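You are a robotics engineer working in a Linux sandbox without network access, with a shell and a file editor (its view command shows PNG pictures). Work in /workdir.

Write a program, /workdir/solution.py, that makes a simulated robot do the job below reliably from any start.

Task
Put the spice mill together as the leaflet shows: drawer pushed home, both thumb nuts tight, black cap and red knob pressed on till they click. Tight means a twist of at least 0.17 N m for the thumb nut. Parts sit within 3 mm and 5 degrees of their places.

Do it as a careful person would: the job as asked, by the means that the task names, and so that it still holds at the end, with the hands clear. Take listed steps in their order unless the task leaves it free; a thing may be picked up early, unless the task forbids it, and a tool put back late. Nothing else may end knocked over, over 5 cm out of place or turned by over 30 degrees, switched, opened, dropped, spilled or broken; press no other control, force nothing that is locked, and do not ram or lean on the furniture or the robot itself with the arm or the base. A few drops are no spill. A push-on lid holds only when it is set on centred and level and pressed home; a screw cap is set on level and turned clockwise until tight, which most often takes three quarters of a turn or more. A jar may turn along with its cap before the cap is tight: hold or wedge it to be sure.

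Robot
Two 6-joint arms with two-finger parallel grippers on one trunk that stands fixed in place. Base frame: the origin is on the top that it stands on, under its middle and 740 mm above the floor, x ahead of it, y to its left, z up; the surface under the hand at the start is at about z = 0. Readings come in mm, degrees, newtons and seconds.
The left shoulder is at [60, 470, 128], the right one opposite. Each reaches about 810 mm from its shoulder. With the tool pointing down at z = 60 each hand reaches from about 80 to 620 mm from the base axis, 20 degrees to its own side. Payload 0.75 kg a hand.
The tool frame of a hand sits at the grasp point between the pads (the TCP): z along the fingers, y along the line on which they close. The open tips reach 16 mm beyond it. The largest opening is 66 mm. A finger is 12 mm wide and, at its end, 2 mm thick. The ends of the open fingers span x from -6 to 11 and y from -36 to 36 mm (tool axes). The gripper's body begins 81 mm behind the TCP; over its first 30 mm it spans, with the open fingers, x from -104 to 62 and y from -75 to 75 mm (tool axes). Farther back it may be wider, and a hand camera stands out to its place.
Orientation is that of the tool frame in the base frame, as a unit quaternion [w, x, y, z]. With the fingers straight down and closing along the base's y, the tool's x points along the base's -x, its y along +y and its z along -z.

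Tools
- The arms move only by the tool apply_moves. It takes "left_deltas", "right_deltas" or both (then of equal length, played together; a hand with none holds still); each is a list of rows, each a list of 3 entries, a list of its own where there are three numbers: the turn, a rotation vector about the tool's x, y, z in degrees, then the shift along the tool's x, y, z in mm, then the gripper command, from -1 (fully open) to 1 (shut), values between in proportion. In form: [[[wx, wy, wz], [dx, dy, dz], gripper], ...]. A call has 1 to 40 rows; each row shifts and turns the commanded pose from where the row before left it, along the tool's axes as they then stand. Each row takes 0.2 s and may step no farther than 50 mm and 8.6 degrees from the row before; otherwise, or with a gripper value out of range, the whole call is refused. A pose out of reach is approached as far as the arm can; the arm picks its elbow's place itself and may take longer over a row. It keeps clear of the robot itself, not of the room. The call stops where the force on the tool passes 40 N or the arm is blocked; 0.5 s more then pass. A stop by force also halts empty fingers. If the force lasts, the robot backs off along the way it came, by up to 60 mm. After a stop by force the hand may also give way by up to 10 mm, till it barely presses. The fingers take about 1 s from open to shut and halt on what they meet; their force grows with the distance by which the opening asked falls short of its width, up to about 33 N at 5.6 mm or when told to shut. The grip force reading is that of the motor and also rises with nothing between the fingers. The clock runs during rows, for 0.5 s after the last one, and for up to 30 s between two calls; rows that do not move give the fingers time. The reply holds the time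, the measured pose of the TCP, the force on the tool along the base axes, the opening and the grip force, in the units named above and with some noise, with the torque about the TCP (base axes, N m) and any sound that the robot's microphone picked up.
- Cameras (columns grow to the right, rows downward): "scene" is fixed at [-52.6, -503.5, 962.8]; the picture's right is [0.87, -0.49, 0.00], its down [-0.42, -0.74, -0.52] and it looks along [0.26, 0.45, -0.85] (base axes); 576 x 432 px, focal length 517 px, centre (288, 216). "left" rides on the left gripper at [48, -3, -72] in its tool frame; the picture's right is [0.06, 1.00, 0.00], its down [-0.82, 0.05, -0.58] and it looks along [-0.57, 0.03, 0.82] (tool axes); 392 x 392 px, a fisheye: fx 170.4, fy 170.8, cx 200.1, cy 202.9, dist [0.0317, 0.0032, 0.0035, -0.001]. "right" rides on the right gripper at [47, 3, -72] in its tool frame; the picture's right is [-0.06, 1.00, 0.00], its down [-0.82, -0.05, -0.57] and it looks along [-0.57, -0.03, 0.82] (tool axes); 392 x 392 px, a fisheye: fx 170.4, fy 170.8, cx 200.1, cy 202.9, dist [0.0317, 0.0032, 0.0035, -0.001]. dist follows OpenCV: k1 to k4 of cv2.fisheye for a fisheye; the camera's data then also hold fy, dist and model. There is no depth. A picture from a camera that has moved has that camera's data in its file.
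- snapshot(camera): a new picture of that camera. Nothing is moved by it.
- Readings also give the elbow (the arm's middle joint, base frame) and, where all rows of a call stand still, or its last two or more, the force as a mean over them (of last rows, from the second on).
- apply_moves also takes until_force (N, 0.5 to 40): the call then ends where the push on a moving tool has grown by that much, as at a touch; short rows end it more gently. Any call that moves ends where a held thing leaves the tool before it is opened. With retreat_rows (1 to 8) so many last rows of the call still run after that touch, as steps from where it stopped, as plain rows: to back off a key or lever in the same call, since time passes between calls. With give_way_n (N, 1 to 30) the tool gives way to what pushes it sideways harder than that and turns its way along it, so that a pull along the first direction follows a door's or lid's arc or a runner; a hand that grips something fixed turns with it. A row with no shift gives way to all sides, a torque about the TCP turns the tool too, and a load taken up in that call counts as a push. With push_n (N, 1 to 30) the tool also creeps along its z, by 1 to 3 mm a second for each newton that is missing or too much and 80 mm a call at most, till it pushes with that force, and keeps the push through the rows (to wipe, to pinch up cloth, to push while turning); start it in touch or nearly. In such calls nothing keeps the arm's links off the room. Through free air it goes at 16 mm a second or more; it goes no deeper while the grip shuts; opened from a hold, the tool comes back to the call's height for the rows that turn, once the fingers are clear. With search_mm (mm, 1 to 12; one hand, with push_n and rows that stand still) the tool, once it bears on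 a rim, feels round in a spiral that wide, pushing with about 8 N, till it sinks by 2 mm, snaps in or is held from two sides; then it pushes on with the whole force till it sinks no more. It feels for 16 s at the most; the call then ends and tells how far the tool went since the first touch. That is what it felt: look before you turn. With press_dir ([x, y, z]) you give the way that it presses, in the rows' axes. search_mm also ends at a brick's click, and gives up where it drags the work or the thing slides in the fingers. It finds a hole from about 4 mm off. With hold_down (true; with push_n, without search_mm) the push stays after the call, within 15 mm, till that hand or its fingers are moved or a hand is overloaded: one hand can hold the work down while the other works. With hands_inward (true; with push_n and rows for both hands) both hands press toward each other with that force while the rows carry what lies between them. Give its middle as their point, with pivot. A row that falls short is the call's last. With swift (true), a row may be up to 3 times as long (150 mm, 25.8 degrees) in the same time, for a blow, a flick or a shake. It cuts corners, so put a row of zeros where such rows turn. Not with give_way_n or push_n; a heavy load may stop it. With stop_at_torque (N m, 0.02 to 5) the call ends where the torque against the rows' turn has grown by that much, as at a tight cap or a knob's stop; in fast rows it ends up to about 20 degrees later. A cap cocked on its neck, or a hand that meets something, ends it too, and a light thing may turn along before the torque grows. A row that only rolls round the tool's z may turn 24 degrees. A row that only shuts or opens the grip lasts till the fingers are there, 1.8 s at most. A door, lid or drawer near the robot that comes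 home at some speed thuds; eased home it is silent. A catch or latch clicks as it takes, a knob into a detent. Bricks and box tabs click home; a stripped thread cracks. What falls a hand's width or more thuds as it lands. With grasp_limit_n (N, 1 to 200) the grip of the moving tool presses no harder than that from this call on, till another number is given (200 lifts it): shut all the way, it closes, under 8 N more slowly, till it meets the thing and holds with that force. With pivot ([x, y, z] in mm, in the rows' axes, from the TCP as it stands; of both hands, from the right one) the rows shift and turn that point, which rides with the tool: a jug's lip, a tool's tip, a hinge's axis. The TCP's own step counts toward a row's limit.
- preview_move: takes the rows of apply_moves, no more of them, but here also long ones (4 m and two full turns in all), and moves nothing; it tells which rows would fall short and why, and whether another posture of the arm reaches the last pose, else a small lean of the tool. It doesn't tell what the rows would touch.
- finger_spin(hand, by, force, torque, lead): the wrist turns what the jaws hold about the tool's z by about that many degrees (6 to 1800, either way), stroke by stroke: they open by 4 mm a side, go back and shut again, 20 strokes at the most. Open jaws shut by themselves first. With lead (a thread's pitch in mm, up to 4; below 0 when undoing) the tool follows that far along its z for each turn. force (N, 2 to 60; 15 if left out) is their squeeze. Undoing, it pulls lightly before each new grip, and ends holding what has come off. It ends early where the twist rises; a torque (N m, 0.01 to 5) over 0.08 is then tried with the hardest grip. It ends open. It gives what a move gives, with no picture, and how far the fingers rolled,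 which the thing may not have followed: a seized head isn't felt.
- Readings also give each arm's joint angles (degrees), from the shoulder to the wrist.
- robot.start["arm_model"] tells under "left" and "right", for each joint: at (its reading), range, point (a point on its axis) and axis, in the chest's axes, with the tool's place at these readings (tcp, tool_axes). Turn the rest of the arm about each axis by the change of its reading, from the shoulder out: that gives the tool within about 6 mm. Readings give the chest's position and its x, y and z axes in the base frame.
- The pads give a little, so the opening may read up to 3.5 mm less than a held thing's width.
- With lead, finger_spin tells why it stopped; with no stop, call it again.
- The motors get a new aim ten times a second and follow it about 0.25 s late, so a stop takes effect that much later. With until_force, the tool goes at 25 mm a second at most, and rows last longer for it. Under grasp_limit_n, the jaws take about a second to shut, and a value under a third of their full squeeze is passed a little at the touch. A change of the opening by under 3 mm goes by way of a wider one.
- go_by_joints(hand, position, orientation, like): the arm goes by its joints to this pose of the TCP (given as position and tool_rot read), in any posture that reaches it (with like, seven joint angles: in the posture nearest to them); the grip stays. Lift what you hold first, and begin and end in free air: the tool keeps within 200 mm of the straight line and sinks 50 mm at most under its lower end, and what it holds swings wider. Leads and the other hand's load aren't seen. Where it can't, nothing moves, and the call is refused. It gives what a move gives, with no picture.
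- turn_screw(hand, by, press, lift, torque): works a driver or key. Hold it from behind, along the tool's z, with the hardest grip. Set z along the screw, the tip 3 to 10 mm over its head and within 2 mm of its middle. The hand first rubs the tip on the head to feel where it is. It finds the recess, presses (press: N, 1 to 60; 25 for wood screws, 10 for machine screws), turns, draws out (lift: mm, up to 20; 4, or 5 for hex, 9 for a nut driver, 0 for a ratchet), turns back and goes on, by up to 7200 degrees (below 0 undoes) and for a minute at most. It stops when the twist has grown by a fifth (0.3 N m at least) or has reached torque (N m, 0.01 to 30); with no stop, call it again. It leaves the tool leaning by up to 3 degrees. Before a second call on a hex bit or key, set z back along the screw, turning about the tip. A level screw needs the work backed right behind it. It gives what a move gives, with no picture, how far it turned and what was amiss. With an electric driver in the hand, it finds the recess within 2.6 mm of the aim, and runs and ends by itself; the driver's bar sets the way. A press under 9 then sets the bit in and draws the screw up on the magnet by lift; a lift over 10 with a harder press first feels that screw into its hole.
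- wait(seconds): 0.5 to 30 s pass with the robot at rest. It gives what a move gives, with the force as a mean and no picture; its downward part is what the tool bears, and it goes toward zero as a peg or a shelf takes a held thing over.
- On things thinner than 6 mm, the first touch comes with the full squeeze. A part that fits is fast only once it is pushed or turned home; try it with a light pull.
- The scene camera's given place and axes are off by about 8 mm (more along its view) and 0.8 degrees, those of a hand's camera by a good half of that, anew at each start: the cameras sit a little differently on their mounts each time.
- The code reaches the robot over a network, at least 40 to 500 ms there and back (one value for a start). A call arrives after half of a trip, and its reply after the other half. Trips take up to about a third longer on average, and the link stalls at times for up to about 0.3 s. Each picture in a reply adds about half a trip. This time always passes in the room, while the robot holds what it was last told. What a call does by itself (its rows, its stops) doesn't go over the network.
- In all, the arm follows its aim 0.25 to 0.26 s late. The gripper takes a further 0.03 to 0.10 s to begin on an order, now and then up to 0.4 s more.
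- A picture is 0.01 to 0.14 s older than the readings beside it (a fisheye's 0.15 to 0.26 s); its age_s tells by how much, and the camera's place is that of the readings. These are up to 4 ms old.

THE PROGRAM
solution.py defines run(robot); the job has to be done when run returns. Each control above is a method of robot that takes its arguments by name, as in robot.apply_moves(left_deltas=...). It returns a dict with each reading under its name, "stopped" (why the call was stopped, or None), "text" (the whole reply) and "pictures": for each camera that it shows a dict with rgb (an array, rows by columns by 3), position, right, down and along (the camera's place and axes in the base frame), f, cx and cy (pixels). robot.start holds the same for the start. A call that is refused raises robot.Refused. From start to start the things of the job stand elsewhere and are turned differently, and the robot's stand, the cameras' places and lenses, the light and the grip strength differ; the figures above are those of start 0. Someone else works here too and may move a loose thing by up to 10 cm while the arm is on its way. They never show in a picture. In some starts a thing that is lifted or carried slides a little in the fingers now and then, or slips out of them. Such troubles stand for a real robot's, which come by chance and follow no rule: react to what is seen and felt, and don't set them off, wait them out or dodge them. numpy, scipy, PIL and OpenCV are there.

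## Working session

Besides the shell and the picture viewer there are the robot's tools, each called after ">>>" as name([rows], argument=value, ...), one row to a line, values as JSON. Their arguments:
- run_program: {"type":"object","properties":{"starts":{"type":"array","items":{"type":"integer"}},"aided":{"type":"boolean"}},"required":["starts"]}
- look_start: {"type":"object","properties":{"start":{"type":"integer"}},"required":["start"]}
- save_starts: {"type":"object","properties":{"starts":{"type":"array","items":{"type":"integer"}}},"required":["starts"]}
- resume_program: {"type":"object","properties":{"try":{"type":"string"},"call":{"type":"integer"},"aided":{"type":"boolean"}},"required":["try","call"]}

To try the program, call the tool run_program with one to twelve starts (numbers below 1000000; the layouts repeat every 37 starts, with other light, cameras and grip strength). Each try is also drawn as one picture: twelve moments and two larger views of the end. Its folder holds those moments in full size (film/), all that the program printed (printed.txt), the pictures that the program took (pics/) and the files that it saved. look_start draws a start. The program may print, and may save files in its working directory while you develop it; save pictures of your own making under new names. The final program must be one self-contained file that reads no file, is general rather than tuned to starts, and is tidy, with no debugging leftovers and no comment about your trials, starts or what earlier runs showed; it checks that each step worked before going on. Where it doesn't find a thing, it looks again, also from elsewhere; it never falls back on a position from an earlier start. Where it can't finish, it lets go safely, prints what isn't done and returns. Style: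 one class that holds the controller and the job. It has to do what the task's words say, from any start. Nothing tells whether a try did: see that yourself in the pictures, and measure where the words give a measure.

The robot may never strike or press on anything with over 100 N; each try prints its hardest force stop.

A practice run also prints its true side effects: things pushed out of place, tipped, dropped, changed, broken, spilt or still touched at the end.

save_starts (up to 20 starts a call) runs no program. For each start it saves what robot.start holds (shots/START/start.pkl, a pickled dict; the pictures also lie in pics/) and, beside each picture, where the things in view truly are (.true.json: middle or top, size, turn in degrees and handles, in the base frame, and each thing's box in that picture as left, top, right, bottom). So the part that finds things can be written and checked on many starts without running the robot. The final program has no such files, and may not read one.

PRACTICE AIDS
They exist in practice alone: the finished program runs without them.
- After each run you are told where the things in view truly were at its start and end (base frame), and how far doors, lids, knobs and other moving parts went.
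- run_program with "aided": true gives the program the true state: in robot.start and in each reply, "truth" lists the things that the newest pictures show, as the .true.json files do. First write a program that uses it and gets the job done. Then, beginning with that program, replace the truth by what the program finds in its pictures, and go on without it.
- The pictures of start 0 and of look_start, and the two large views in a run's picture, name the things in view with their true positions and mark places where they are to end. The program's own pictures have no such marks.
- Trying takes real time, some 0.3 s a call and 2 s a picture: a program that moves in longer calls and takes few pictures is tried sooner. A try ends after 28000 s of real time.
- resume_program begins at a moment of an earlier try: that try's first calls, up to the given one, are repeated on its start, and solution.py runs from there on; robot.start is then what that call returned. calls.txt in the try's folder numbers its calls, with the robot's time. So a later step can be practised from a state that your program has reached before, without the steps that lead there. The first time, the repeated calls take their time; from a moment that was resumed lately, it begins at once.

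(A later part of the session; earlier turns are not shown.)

View /workdir/v/a.png

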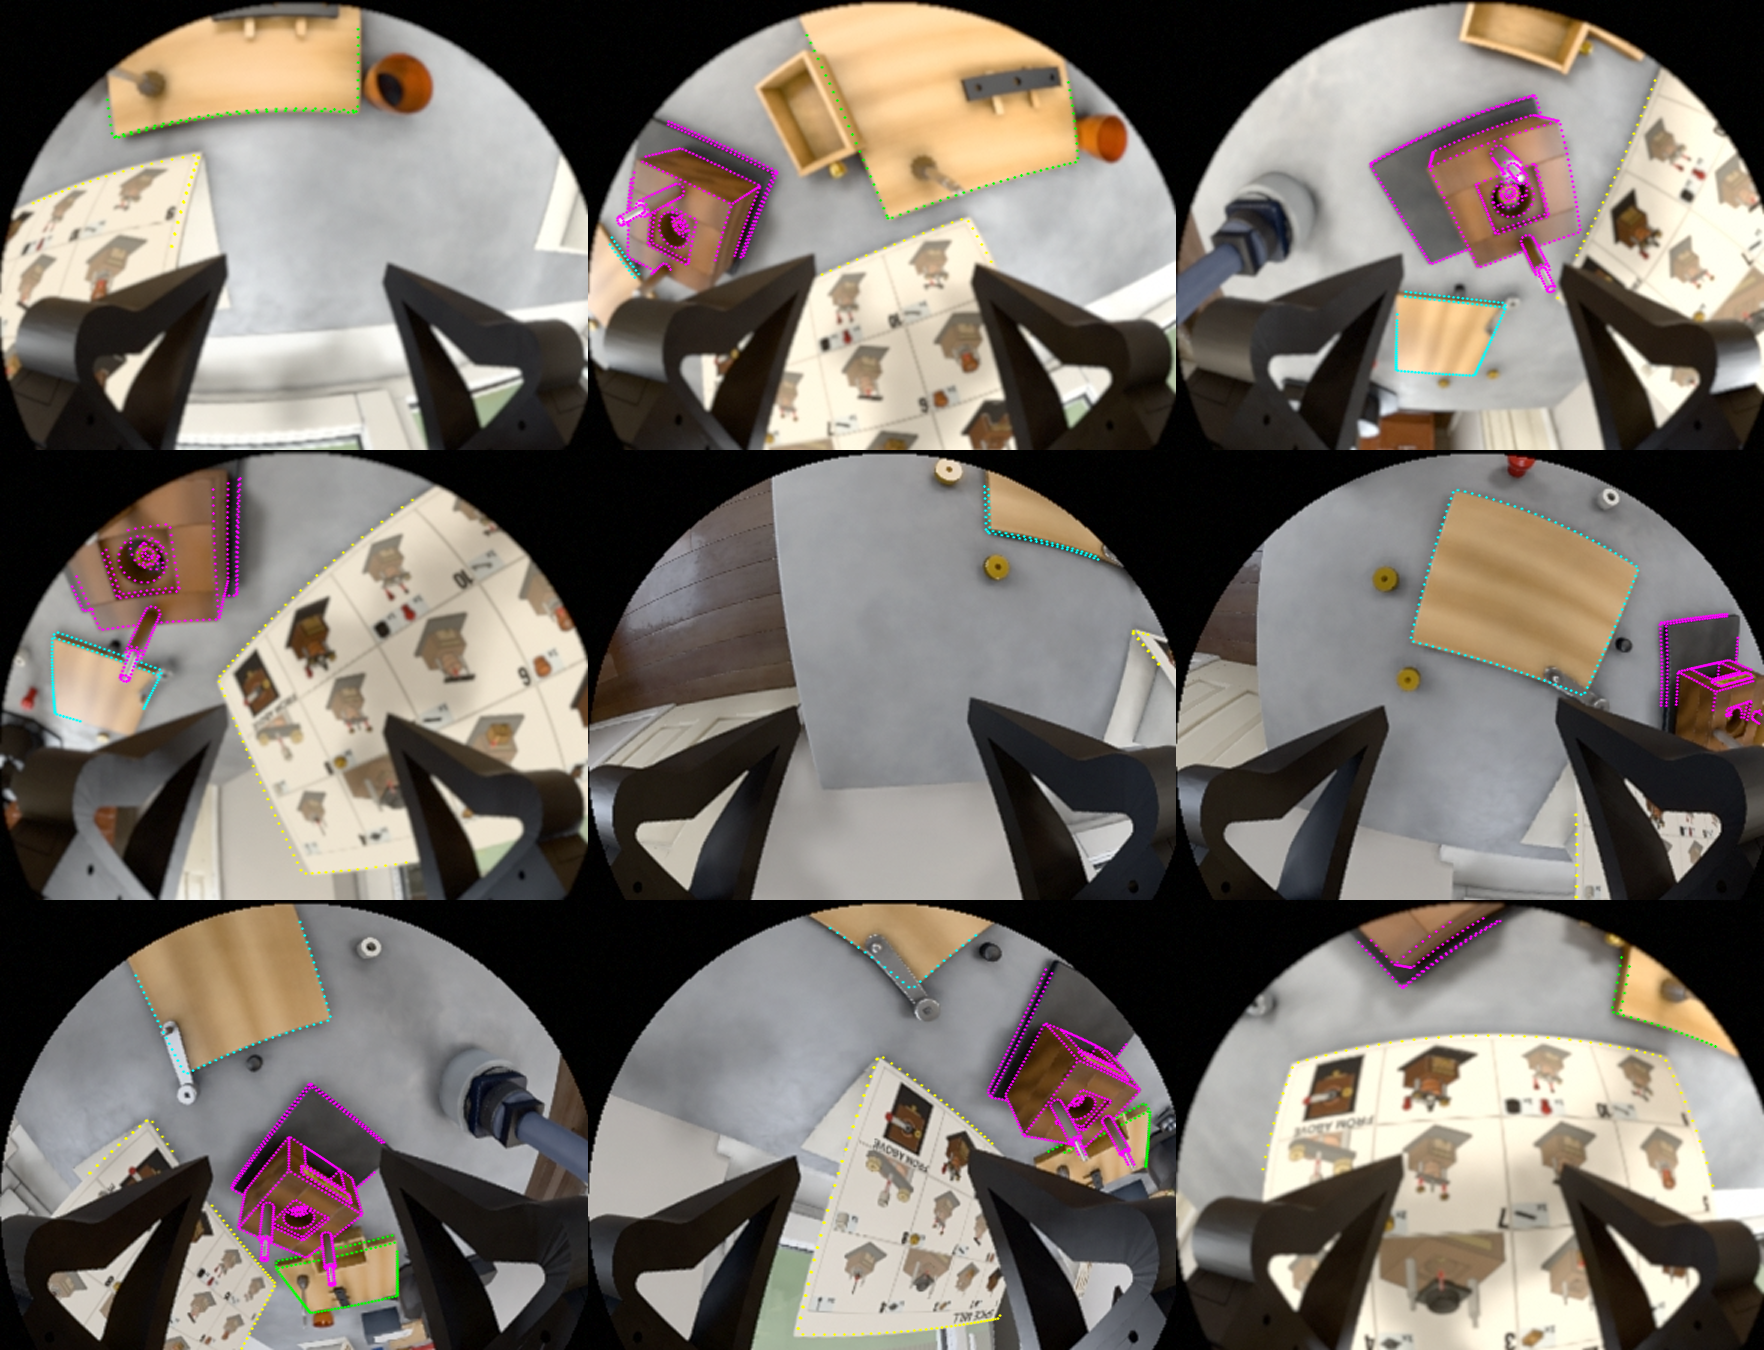

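```bash
cd /workdir && wc -l src/* && cat src/a_geom.py src/b_shape.py src/c_arm.py
```

```text
   84 src/a_geom.py
  121 src/b_shape.py
   39 src/c_arm.py
  171 src/d_vis.py
   72 src/e_hand.py
   43 src/f_parts.py
  201 src/g_move.py
  178 src/h_survey.py
   38 src/x1.py
   41 src/x2.py
   65 src/x3.py
   33 src/x4.py
   14 src/x5.py
   57 src/x_base.py
   18 src/x_log.py
 1175 total
"""Puts the spice mill together in the order of its leaflet.

Lengths are in mm and angles in degrees; a pose is a 4 x 4 matrix. The parts are
found by fitting the edges of their models to the hand cameras' pictures.
"""
from types import SimpleNamespace as Record

import cv2
import numpy as np
from scipy.optimize import least_squares
from scipy.spatial.transform import Rotation

X, Y, Z = np.eye(3)
norm = np.linalg.norm


# ---------------------------------------------------------------- geometry

def unit(v):
    return v / np.maximum(norm(v, axis=-1, keepdims=True), 1e-9)


def rot(vector):
    vector = np.radians(np.asarray(vector, float))
    if vector.ndim == 1:
        return cv2.Rodrigues(vector)[0]
    return Rotation.from_rotvec(vector).as_matrix()


def rotvec(matrix):
    return np.degrees(Rotation.from_matrix(matrix[..., :3, :3]).as_rotvec())


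def pose(position=(0, 0, 0), rotation=np.eye(3)):
    out = np.zeros(np.shape(position)[:-1] + (4, 4))
    out[..., :3, :3], out[..., :3, 3], out[..., 3, 3] = rotation, position, 1
    return out


def shift(x=0.0, y=0.0, z=0.0):
    return pose((x, y, z))


def turn(vector, about=(0, 0, 0)):
    rotation = rot(vector)
    return pose(about - rotation @ about, rotation)


def inv(frame):
    back = np.swapaxes(frame[..., :3, :3], -1, -2)
    return pose(-(back @ frame[..., :3, 3:])[..., 0], back)


def apply(frame, points):
    """Points of a frame in the outer frame; a stack of frames gives a stack of results."""
    origin = frame[:3, 3] if frame.ndim == 2 else frame[:, None, :3, 3]
    return np.asarray(points, float) @ np.swapaxes(frame[..., :3, :3], -1, -2) + origin


def nudge(frame, step, about=(0, 0, 0)):
    """Shifts by step[:3] and turns by step[3:] round a point of the frame, in outer axes."""
    return shift(*step[:3]) @ turn(step[3:], apply(frame, about)) @ frame


def angle(a, b):
    return float(np.degrees(np.arccos(np.clip(unit(a) @ unit(b), -1, 1))))


def swing(a, b):
    """The shortest rotation vector that takes direction a to direction b."""
    return unit(np.cross(a, b)) * angle(a, b)


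def heading(v):
    return float(np.degrees(np.arctan2(v[1], v[0])))


def wrap(degrees, period=360.0):
    return (degrees + period / 2) % period - period / 2


def hand_rotation(yaw, lean=0.0):
    """Fingers down; the hand camera looks toward yaw, and the fingers lean that way."""
    return rot(Z * yaw) @ rot(-Y * lean) @ np.diag([-1.0, 1.0, -1.0])


# ---------------------------------------------------------------- shapes

def box(x, y, z, cut=False, edges=True):
    low, high = np.array([x, y, z], float).T
    return Record(kind='box', low=low, high=high, cut=cut, edges=edges)


def lathe(profile, at=(0, 0), cut=False, edges=True, axis=2):
    """A solid of revolution from (height, radius) pairs; it runs along z, or along y."""
    frame = shift(at[0], at[1]) if axis == 2 else shift(at[0], 0, at[1]) @ turn(-90 * X)
    return Record(kind='lathe', profile=np.array(profile, float), frame=frame, cut=cut,
                  edges=edges)


def rod(radius, low, high, **more):
    return lathe([(low, radius), (high, radius)], **more)


def depth_in(solid, points):
    """About how far the points lie inside a solid; below zero outside."""
    if solid.kind == 'box':
        d = np.minimum(points - solid.low, solid.high - points)
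        return np.minimum(np.minimum(d[..., 0], d[..., 1]), d[..., 2])
    local = apply(inv(solid.frame), points)
    heights, radii = solid.profile.T
    z = local[..., 2]
    across = np.interp(z, heights, radii) - np.hypot(local[..., 0], local[..., 1])
    return np.minimum(across, np.minimum(z - heights[0], heights[-1] - z))


def depth_in_shape(form, points):
    depth = np.full(points.shape[:-1], -1e3)
    for solid in form.solids:
        inside = depth_in(solid, points)
        if solid.cut:
            depth = np.minimum(depth, -inside - 0.01)
        else:
            depth = np.maximum(depth, inside)
    return depth


def shape(solids, spacing=5.0, probes=30):
    """Samples the creases of the solids, and notes the cones whose outline depends on the view."""
    points, tangents, cones, corners = [], [], [], []
    for solid in solids:
        if solid.kind == 'box':
            ends = (solid.low, solid.high)
            corners += ends
            for a in range(3 * solid.edges):
                b, c = (a + 1) % 3, (a + 2) % 3
                count = int(round((solid.high[a] - solid.low[a]) / spacing))
                for i, j in ((0, 0), (0, 1), (1, 0), (1, 1)):
                    line = np.zeros((count, 3))
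                    line[:, a] = np.interp(np.arange(count) + 0.5, (0, count),
                                           (solid.low[a], solid.high[a]))
                    line[:, b], line[:, c] = ends[i][b], ends[j][c]
                    points.append(line)
                    tangents.append(np.tile(np.eye(3)[a], (count, 1)))
            continue
        profile, widest = solid.profile, solid.profile[:, 1].max()
        corners += list(apply(solid.frame, [(-widest, -widest, profile[0, 0]),
                                            (widest, widest, profile[-1, 0])]))
        if not solid.edges:
            continue
        slopes = np.arctan2(*np.diff(profile, axis=0).T[::-1])
        bends = np.abs(np.diff(np.r_[np.pi / 2, slopes, -np.pi / 2]))
        for (z, r), bend in zip(profile, bends):
            if bend > np.radians(32) and r > 1:
                a = np.linspace(0, 2 * np.pi, max(10, int(2 * np.pi * r / spacing)), False)
                ring = np.c_[r * np.cos(a), r * np.sin(a), np.full(len(a), z)]
                points.append(apply(solid.frame, ring))
                tangents.append(np.c_[-np.sin(a), np.cos(a), 0 * a] @ solid.frame[:3, :3].T)
        for (z0, r0), (z1, r1) in zip(profile, profile[1:]):
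            if not solid.cut and z1 - z0 > 0.5:
                count = max(1, int(round(np.hypot(z1 - z0, r1 - r0) / spacing * 1.5)))
                along = (np.arange(count) + 0.5) / count
                cones.append((solid.frame, z0 + along * (z1 - z0), r0 + along * (r1 - r0),
                              (r1 - r0) / (z1 - z0)))
    low, high = np.min(corners, axis=0), np.max(corners, axis=0)
    form = Record(solids=solids, cones=cones, low=low, high=high, middle=(low + high) / 2,
                  reach=norm(high - low) / 2, probes=np.linspace(0, 1, probes) ** 1.4)
    points = np.vstack(points or [np.zeros((0, 3))])
    tangents = np.vstack(tangents or [np.zeros((0, 3))])
    keep = np.abs(depth_in_shape(form, points)) < 0.1
    form.points, form.tangents = points[keep], tangents[keep]
    return form


def edges_seen_from(form, eye):
    """Crease and outline points with their tangents; the eye is given in the shape's frame."""
    points, tangents = [form.points], [form.tangents]
    for frame, z, r, slope in form.cones:
        e = apply(inv(frame), eye)
        cosine = (r[0] + slope * (e[2] - z[0])) / max(np.hypot(e[0], e[1]), 1e-6)
        if abs(cosine) < 1:
            for side in (-1, 1):
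                a = np.arctan2(e[1], e[0]) + side * np.arccos(cosine)
                out = np.array([np.cos(a), np.sin(a), 0.0])
                points.append(apply(frame, r[:, None] * out + z[:, None] * Z))
                tangents.append(np.tile(frame[:3, :3] @ unit(slope * out + Z), (len(z), 1)))
    return np.vstack(points), np.vstack(tangents)


def hidden_by(form, points, eye):
    """Which points the shape hides from the eye; all in the shape's frame."""
    way = eye - points
    length = norm(way, axis=1)
    way = way / length[:, None]
    safe = np.where(np.abs(way) < 1e-9, 1e-9, way)
    a, b = (form.low - points) / safe, (form.high - points) / safe
    first = np.maximum(np.minimum(a, b).max(1), 0.4)
    last = np.minimum(np.maximum(a, b).min(1), length)
    hidden = np.zeros(len(points), bool)
    through = np.flatnonzero(last > first)
    if len(through):
        t = first[through, None] + (last - first)[through, None] * form.probes
        samples = points[through, None] + t[..., None] * way[through, None]
        hidden[through] = (depth_in_shape(form, samples) > 0.15).any(1)
    return hidden


# ---------------------------------------------------------------- arm kinematics

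UPPER_ARM = np.array([59.55, 0.0, 300.0])
FOREARM = 300.0
WRIST_TO_TCP = 199.7
JOINT_LOW = np.array([-150.0, -100.0, 16.0, -150.0, 8.0, -174.0])
JOINT_HIGH = np.array([150.0, 69.0, 170.0, 150.0, 123.0, 174.0])
FLANGE_TO_TOOL = np.array([[0.0, 0.0, 1.0], [0.0, 1.0, 0.0], [-1.0, 0.0, 0.0]])


def arm_chain(shoulder, q):
    """The elbow, the wrist and the tool's pose; joints are counted as on the right arm."""
    q = np.asarray(q, float).T[..., None]
    upper = rot(Z * q[0]) @ rot(Y * q[1])
    fore = upper @ rot(Y * (q[2] - 90))
    tool = fore @ rot(X * q[3]) @ rot(Y * q[4]) @ rot(X * q[5]) @ FLANGE_TO_TOOL
    elbow = shoulder + upper @ UPPER_ARM
    wrist = elbow + FOREARM * fore[..., 0]
    return elbow, wrist, pose(wrist + WRIST_TO_TCP * tool[..., 2], tool)


def solve_arm(shoulder, tool):
    """Joint angles with the elbow up and the wrist bent down; None when out of reach."""
    wrist = tool[:3, 3] - WRIST_TO_TCP * tool[:3, 2] - shoulder
    out, span, upper = np.hypot(wrist[0], wrist[1]), norm(wrist), norm(UPPER_ARM)
    if not 60 < span < upper + FOREARM:
        return None
    crook = np.degrees(np.arctan2(UPPER_ARM[0], UPPER_ARM[2]))
    rise = np.arccos((upper ** 2 + span ** 2 - FOREARM ** 2) / (2 * upper * span))
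    bend = np.arccos((span ** 2 - upper ** 2 - FOREARM ** 2) / (2 * upper * FOREARM))
    q0 = heading(wrist)
    q1 = np.degrees(np.arctan2(out, wrist[2]) - rise) - crook
    q2 = np.degrees(bend) + crook
    m = (rot(Z * q0) @ rot(Y * (q1 + q2 - 90))).T @ tool[:3, :3] @ FLANGE_TO_TOOL.T
    hand = np.degrees([np.arctan2(m[1, 0], -m[2, 0]), np.arccos(np.clip(m[0, 0], -1, 1)),
                       np.arctan2(m[0, 1], m[0, 2])])
    return np.array([q0, q1, q2, *hand])
```

```bash
cd /workdir && cat src/d_vis.py src/e_hand.py src/f_parts.py
```

```text
# ---------------------------------------------------------------- pictures

def lens_of(picture):
    k = np.asarray(picture.get('dist', np.zeros(4)), float)
    return Record(focal=np.array([picture['f'], picture.get('fy', picture['f'])]), k=k,
                  centre=np.array([picture['cx'], picture['cy']]),
                  fisheye=picture.get('model') == 'fisheye')


def bent(lens, theta):
    if not lens.fisheye:
        return np.tan(np.minimum(theta, 1.5))
    k, t = lens.k, theta * theta
    return theta * (1 + t * (k[0] + t * (k[1] + t * (k[2] + t * k[3]))))


def project(lens, points):
    """Pixels of points given in the camera's frame."""
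    r = np.hypot(points[..., 0], points[..., 1]) + 1e-9
    scale = bent(lens, np.minimum(np.arctan2(r, points[..., 2]), 1.7)) / r
    return points[..., :2] * scale[..., None] * lens.focal + lens.centre


def rays(lens, pixels):
    """Unit directions of pixels in the camera's frame."""
    flat = (np.asarray(pixels, float) - lens.centre) / lens.focal
    r = norm(flat, axis=-1, keepdims=True) + 1e-9
    table = np.linspace(0, 1.5, 600)
    theta = np.interp(r, bent(lens, table), table)
    return np.concatenate([flat / r * np.sin(theta), np.cos(theta)], -1)


def sample(image, pixels):
    """Bilinear values of an image at an array of pixels; zero outside."""
    flat = pixels.reshape(-1, 2).astype(np.float32)
    count = len(flat)
    flat = np.vstack([flat, np.zeros((-count % 512 or 512, 2), np.float32)])
    values = cv2.remap(image, flat.reshape(-1, 512, 2), None, cv2.INTER_LINEAR)
    values = values.reshape(len(flat), -1)[:count]
    return values.reshape(pixels.shape[:-1] + image.shape[2:])


def prepare(picture):
    """A view: a picture's colours and gradients, with its lens."""
    rgb = picture['rgb'].astype(np.float32) / 255
    lab = cv2.cvtColor(rgb, cv2.COLOR_RGB2Lab)
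    soft = cv2.GaussianBlur(lab, (0, 0), 0.6)
    gx = cv2.Scharr(soft, cv2.CV_32F, 1, 0) / 32
    gy = cv2.Scharr(soft, cv2.CV_32F, 0, 1) / 32
    tensor = np.dstack([(gx * gx - gy * gy).sum(2), 2 * (gx * gy).sum(2),
                        (gx * gx + gy * gy).sum(2)])
    lens = lens_of(picture)
    rows, columns = np.indices(lab.shape[:2])
    radius = np.hypot(columns - lens.centre[0], rows - lens.centre[1])
    free = (radius < 192 if lens.fisheye else radius >= 0).astype(np.float32)
    return Record(rgb=rgb, lab=lab, gx=gx, gy=gy, tensor=tensor, lens=lens, free=free, fields={})


def edge_field(view, blur):
    """Edge direction, as a doubled angle, weighted by how clear the edge is."""
    if blur not in view.fields:
        field = view.tensor[..., :2] / (view.tensor[..., 2:] + 4.0) * view.free[..., None]
        view.fields[blur] = cv2.GaussianBlur(field, (0, 0), blur) if blur else field
    return view.fields[blur]


def visible_edges(view, form, place, covers=(), masked=True):
    """Edge points and tangents of a shape at a place in the camera's frame that show there."""
    eye = inv(place)[:3, 3]
    points, tangents = edges_seen_from(form, eye)
    if masked:
        keep = sample(view.free, project(view.lens, apply(place, points))) > 0.9
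        points, tangents = points[keep], tangents[keep]
    keep = ~hidden_by(form, points, eye)
    for other, other_place in covers:
        back = inv(other_place)
        keep[keep] = ~hidden_by(other, apply(back @ place, points[keep]), back[:3, 3])
    return points[keep], tangents[keep]


def image_normals(lens, points, tangents):
    """Pixels and edge normals for points and tangents in the camera's frame, and how much
    of the tangent's length shows."""
    pixels = project(lens, points)
    along = project(lens, points + 0.1 * tangents) - pixels
    length = norm(along, axis=-1)
    shown = length * norm(points, axis=-1) / (0.1 * lens.focal[0])
    along = along / np.maximum(length, 1e-9)[..., None]
    return pixels, np.stack([along[..., 1], -along[..., 0]], -1), np.minimum(shown, 1)


def edge_support(view, pixels, normals, blur):
    """From -1 to 1: whether the picture has an edge there that runs the same way."""
    field = sample(edge_field(view, blur), pixels)
    nx, ny = normals[..., 0], normals[..., 1]
    return field[..., 0] * (nx * nx - ny * ny) + field[..., 1] * 2 * nx * ny


def outline_scores(view, form, places, blur, covers=()):
    """For a stack of like places in the camera's frame: the edges' support, and their count."""
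    points, tangents = visible_edges(view, form, places[0], covers, masked=False)
    some = slice(None, None, 1 + len(points) // 70)
    points, tangents = points[some], tangents[some] @ places[0][:3, :3].T
    _, normals, shown = image_normals(view.lens, apply(places[0], points), tangents)
    pixels = project(view.lens, apply(places, points).astype(np.float32))
    return (edge_support(view, pixels, normals, blur) @ shown, sample(view.free, pixels) @ shown)


def edge_peaks(view, pixels, normals, reach):
    """Offsets and strengths of the edges that cross each normal within reach."""
    offsets = np.arange(-np.ceil(reach), np.ceil(reach) + 0.1, 0.5)
    at = pixels[:, None] + offsets[:, None] * normals[:, None]
    gx, gy = sample(view.gx, at), sample(view.gy, at)
    nx, ny = normals[:, 0, None, None], normals[:, 1, None, None]
    across = ((gx * nx + gy * ny) ** 2).sum(2)
    along = ((gx * ny - gy * nx) ** 2).sum(2)
    size = np.sqrt(across)
    before, here, after = size[:, :-2], size[:, 1:-1], size[:, 2:]
    where = offsets[1:-1] + 0.25 * (after - before) / np.maximum(2 * here - before - after, 1e-6)
    clear = np.maximum(across - 3 * along, 0) / (across + 3.0) * (size / (size + 6.0)) ** 0.5
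    peak = (here > before) & (here >= after)
    return np.where(peak, where, 0), clear[:, 1:-1] * peak * sample(view.free, at)[:, 1:-1]


def fit_edges(items, layout, sigma, reaches=(4, 3, 2, 1.5, 1.2), start=None):
    """Finds the numbers x for which the models' edges best lie on those in the pictures.

    items are (view, shape, covers); layout(x) gives each item's place in its camera's
    frame, covers are (shape, place) in the same frame, and sigma is the spread of x round zero.
    """
    sigma = np.asarray(sigma, float)
    x = np.zeros(len(sigma)) if start is None else np.array(start, float)
    prior = np.diag(sigma ** -2.0)
    steps = np.diag(np.minimum(sigma, 1.0) * 0.02)
    edges, information, support, counts = None, prior, [], []
    for stage, reach in enumerate(reaches):
        places = layout(x)
        if stage % 2 == 0:
            edges = [visible_edges(view, form, place, covers)
                     for (view, form, covers), place in zip(items, places)]
        moved = [layout(x + step) for step in steps]
        slopes, wheres, strengths, counts = [], [], [], []
        for i, ((view, _, _), (points, tangents)) in enumerate(zip(items, edges)):
            inside = apply(places[i], points)
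            pixels, normals, shown = image_normals(view.lens, inside,
                                                   tangents @ places[i][:3, :3].T)
            others = np.array([apply(m[i], points) for m in moved])
            slopes.append(((project(view.lens, others) - pixels) * normals).sum(2).T
                          / np.diag(steps))
            where, strength = edge_peaks(view, pixels, normals, 1.5 * reach + 1)
            wheres.append(where)
            strengths.append(strength * np.minimum(1, 1.5 * shown)[:, None])
            counts.append(len(points))
        slope, where, strength = np.vstack(slopes), np.vstack(wheres), np.vstack(strengths)
        change = np.zeros(len(x))
        for width in reach * np.array([1.0, 0.8, 0.65, 0.5, 0.5]):
            miss = where - (slope @ change)[:, None]
            liking = strength * np.exp(-0.5 * (miss / width) ** 2)
            support = liking.max(1, initial=0)
            sharp = liking ** 3
            target = (sharp * where).sum(1) / (sharp.sum(1) + 1e-12)
            weight = support / max(0.6, width) ** 2
            information = (slope.T * weight) @ slope + prior
            change = np.linalg.solve(information, slope.T @ (weight * target) - prior @ x)
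        x = x + change
    parts = np.split(support, np.cumsum(counts)[:-1])
    return Record(x=x, score=float(support.sum() / (len(support) + 5)), information=information,
                  scores=[float(p.sum() / (len(p) + 5)) for p in parts], counts=counts,
                  oddness=float(x @ prior @ x))


# ---------------------------------------------------------------- the hand

TIP = 16.0
PAD_X = 3.5
FINGER_LINES = (((8.5, 0, 16), (-1.1, 0, 16), 6), ((-1.1, 0, 16), (-24, 6.33, -47.1), 24),
                ((8.5, 2.28, 16), (16.74, 18.87, -24.1), 16))
FINGER_CORNERS = np.array([(8.5, 0, 16), (-1.1, 0, 16), (8.5, 2.3, 16), (-27, 6.5, -56),
                           (-20, 8, -80), (20, 23, -36), (30, 24, -45), (33, 24, -55),
                           (30, 5, -47), (20, 26, -80)])


def finger_edges(width):
    """The fingers' outline as the hand camera sees it, in the tool's frame."""
    points, tangents = [], []
    for side in (-1, 1):
        for a, b, count in FINGER_LINES:
            a, b = ((np.array(p) + Y * width / 2) * (1, side, 1) for p in (a, b))
            along = (np.arange(count)[:, None] + 0.7) / (count + 0.4)
            points.append(a + along * (b - a))
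            tangents.append(np.tile(unit(b - a), (count, 1)))
    return Record(points=np.vstack(points), tangents=np.vstack(tangents), cones=[], solids=[],
                  low=np.zeros(3), high=np.zeros(3))


def mask_fingers(view, mount, width):
    """Marks the fingers and the gripper's body as not free in a hand camera's view."""
    taken = np.zeros(view.free.shape, np.uint8)
    along = np.linspace(0, 1, 8)[:, None, None, None]
    for side in (-1, 1):
        corners = (FINGER_CORNERS + Y * width / 2) * (1, side, 1)
        filled = (corners[:, None] * along + corners[None] * (1 - along)).reshape(-1, 3)
        pixels = project(view.lens, apply(inv(mount), filled))
        cv2.fillConvexPoly(taken, cv2.convexHull(np.round(pixels).astype(np.int32)), 1)
    taken[335:] = 1
    view.free = view.free * (cv2.dilate(taken, np.ones((5, 5), np.uint8)) == 0)
    view.fields = {}


def find_mount(views, nominal):
    """The camera's true seat on the hand, from views that show the fingers."""
    forms = [finger_edges(view.width) for view in views]
    offsets = np.stack(np.meshgrid(*[np.arange(-13, 14, 1.0)] * 3), -1).reshape(-1, 3)
    score = -0.0002 * (offsets ** 2).sum(1)
    for view, form in zip(views, forms):
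        pixels, normals, _ = image_normals(view.lens,
                                           apply(inv(nominal), form.points - offsets[:, None]),
                                           (form.tangents @ nominal[:3, :3])[None])
        score = score + edge_support(view, pixels, normals, 1.0).mean(1)
    found = fit_edges([(view, form, ()) for view, form in zip(views, forms)],
                      lambda x: [inv(nudge(nominal, x))] * len(views),
                      (12, 12, 12, 1, 1, 1), (2, 1.5, 1.2, 1.2),
                      np.r_[offsets[score.argmax()], 0, 0, 0])
    return nudge(nominal, found.x), found.score


def hand_balls(width):
    """Balls (x, y, z, radius) that fill the hand, in the tool's frame."""
    balls = []
    for z in (14.5, 11, 7, 2, -4, -12, -22, -33, -45, -58, -70):
        back = min(TIP - z, 66)
        radius = min(1.15 + 0.157 * back, 10)
        low, high = -1.1 - 0.363 * back + radius, 8.5 + 0.2 * back - radius
        high += 9 * (z < -40)
        for x in np.linspace(low, high, 2 + int((high - low) / radius / 1.6)):
            balls += [(x, side * (width / 2 + 0.1 * back + radius), z, radius) for side in (-1, 1)]
    balls += [(x, y, -92, 15) for x in (-20, 0, 20) for y in np.linspace(-62, 62, 8)]
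    balls += [(x, y, -76, 10) for x in (-14, 14) for y in np.linspace(-60, 60, 7)]
    balls += [(52, 0, -78, 13), (38, 0, -88, 10), (-80, 0, -128, 30), (-50, 0, -130, 22),
              (0, 0, -125, 34), (0, 0, -160, 36), (0, 0, -200, 40)]
    return np.array(balls, float)


# ---------------------------------------------------------------- the things on the table

STUDS = (-42.0, 42.0)
CRANK_THROW = 69.0
LEAFLET_LEAN = 27.0

MILL = shape([box((-70, 70), (-115, 60), (0, 12)), box((-52, 52), (-52, 52), (12, 80)),
              box((-36, 36), (-52.05, -52), (57, 72)),
              box((-25, 25), (-25, 25), (74, 80), cut=True), rod(18, 52, 74, cut=True),
              box((-29.7, 29.7), (-52, 44), (12, 52), cut=True),
              rod(8, 55, 63), rod(4.5, 57, 63, cut=True)]
             + [rod(6, 80, 126, at=(x, 0)) for x in STUDS]
             + [rod(3, 126, 148, at=(x, 0)) for x in STUDS], 5.0, 45)
WORKS_BOARD = shape([box((-120, 120), (-115, 115), (0, 17))], 9.0, 8)
CRANK_BOARD = shape([box((-100, 100), (-80, 80), (0, 10))], 7.0, 8)
LEAFLET = shape([box((-210, 210), (0, 1), (0, 297))], 12.0, 4)

DRAWER = shape([box((-27.7, 27.7), (-33.2, 55.5), (0, 35.5)),
                box((-29.4, 29.4), (-37.7, -33.2), (0, 35.5)),
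                box((-23.9, 23.9), (-33.2, 51.8), (3.7, 35.5), cut=True),
                lathe([(-55, 4.5), (-52.3, 7.4), (-37.7, 3.2)], at=(0, 18.5), axis=1)], 4.0, 45)
RING = shape([rod(17, 0, 8), box((-24, 24), (-24, 24), (8, 14)), rod(18.5, 14, 26),
              rod(15, 0, 26, cut=True)], 3.0)
SPINDLE = shape([rod(4, 0, 8.5), lathe([(8.5, 13), (21, 13), (36.6, 6)]), rod(4.1, 36.6, 95.3),
                 box((-3, 3), (-3, 3), (95.3, 110.6)), rod(2.6, 110.6, 121)], 2.5)
HOPPER = shape([lathe([(0, 22.4), (10.5, 22.4), (27, 28.3), (45.5, 29)]),
                lathe([(0, 20.2), (10.5, 20.2), (27, 26.3), (45.5, 27.4)], cut=True)], 3.5, 60)
BRIDGE = shape([box((-54, 54), (-11, 11), (0, 8)), rod(4.4, 0, 8, cut=True)]
               + [rod(3.4, 0, 8, at=(x, 0), cut=True) for x in STUDS], 3.0)
NUT = shape([rod(7, 0, 5), rod(12.3, 5, 14), rod(3, 0, 14, cut=True)], 2.0)
SPACER = shape([rod(9, 0, 17.5), rod(4.4, 0, 17.5, cut=True)], 2.0)
CRANK = shape([rod(10.5, 0, 15.5), box((0, CRANK_THROW), (-7.3, 7.3), (0, 4.7)),
               rod(7.3, 0, 4.7, at=(CRANK_THROW, 0)), rod(3.5, 4.7, 20.5, at=(CRANK_THROW, 0)),
               box((-3.2, 3.2), (-3.2, 3.2), (0, 15.5), cut=True)], 2.5)
KNOB = shape([lathe([(0, 9), (16, 9), (21, 12), (30.3, 12.6), (36, 8)])], 2.2)
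CAP = shape([rod(8, 0, 14), lathe([(14, 6), (16, 1)], edges=False)], 1.8)

POLE = shape([rod(55, 0, 90, edges=False), rod(32, 90, 900, edges=False)])
ARM_BASE = shape([rod(105, 0, 25, edges=False), rod(75, 25, 170, edges=False)])
UNSURVEYED = shape([box((100, 900), (-900, 900), (0, 150), edges=False),
                    box((520, 900), (-900, 900), (0, 270), edges=False)])
```

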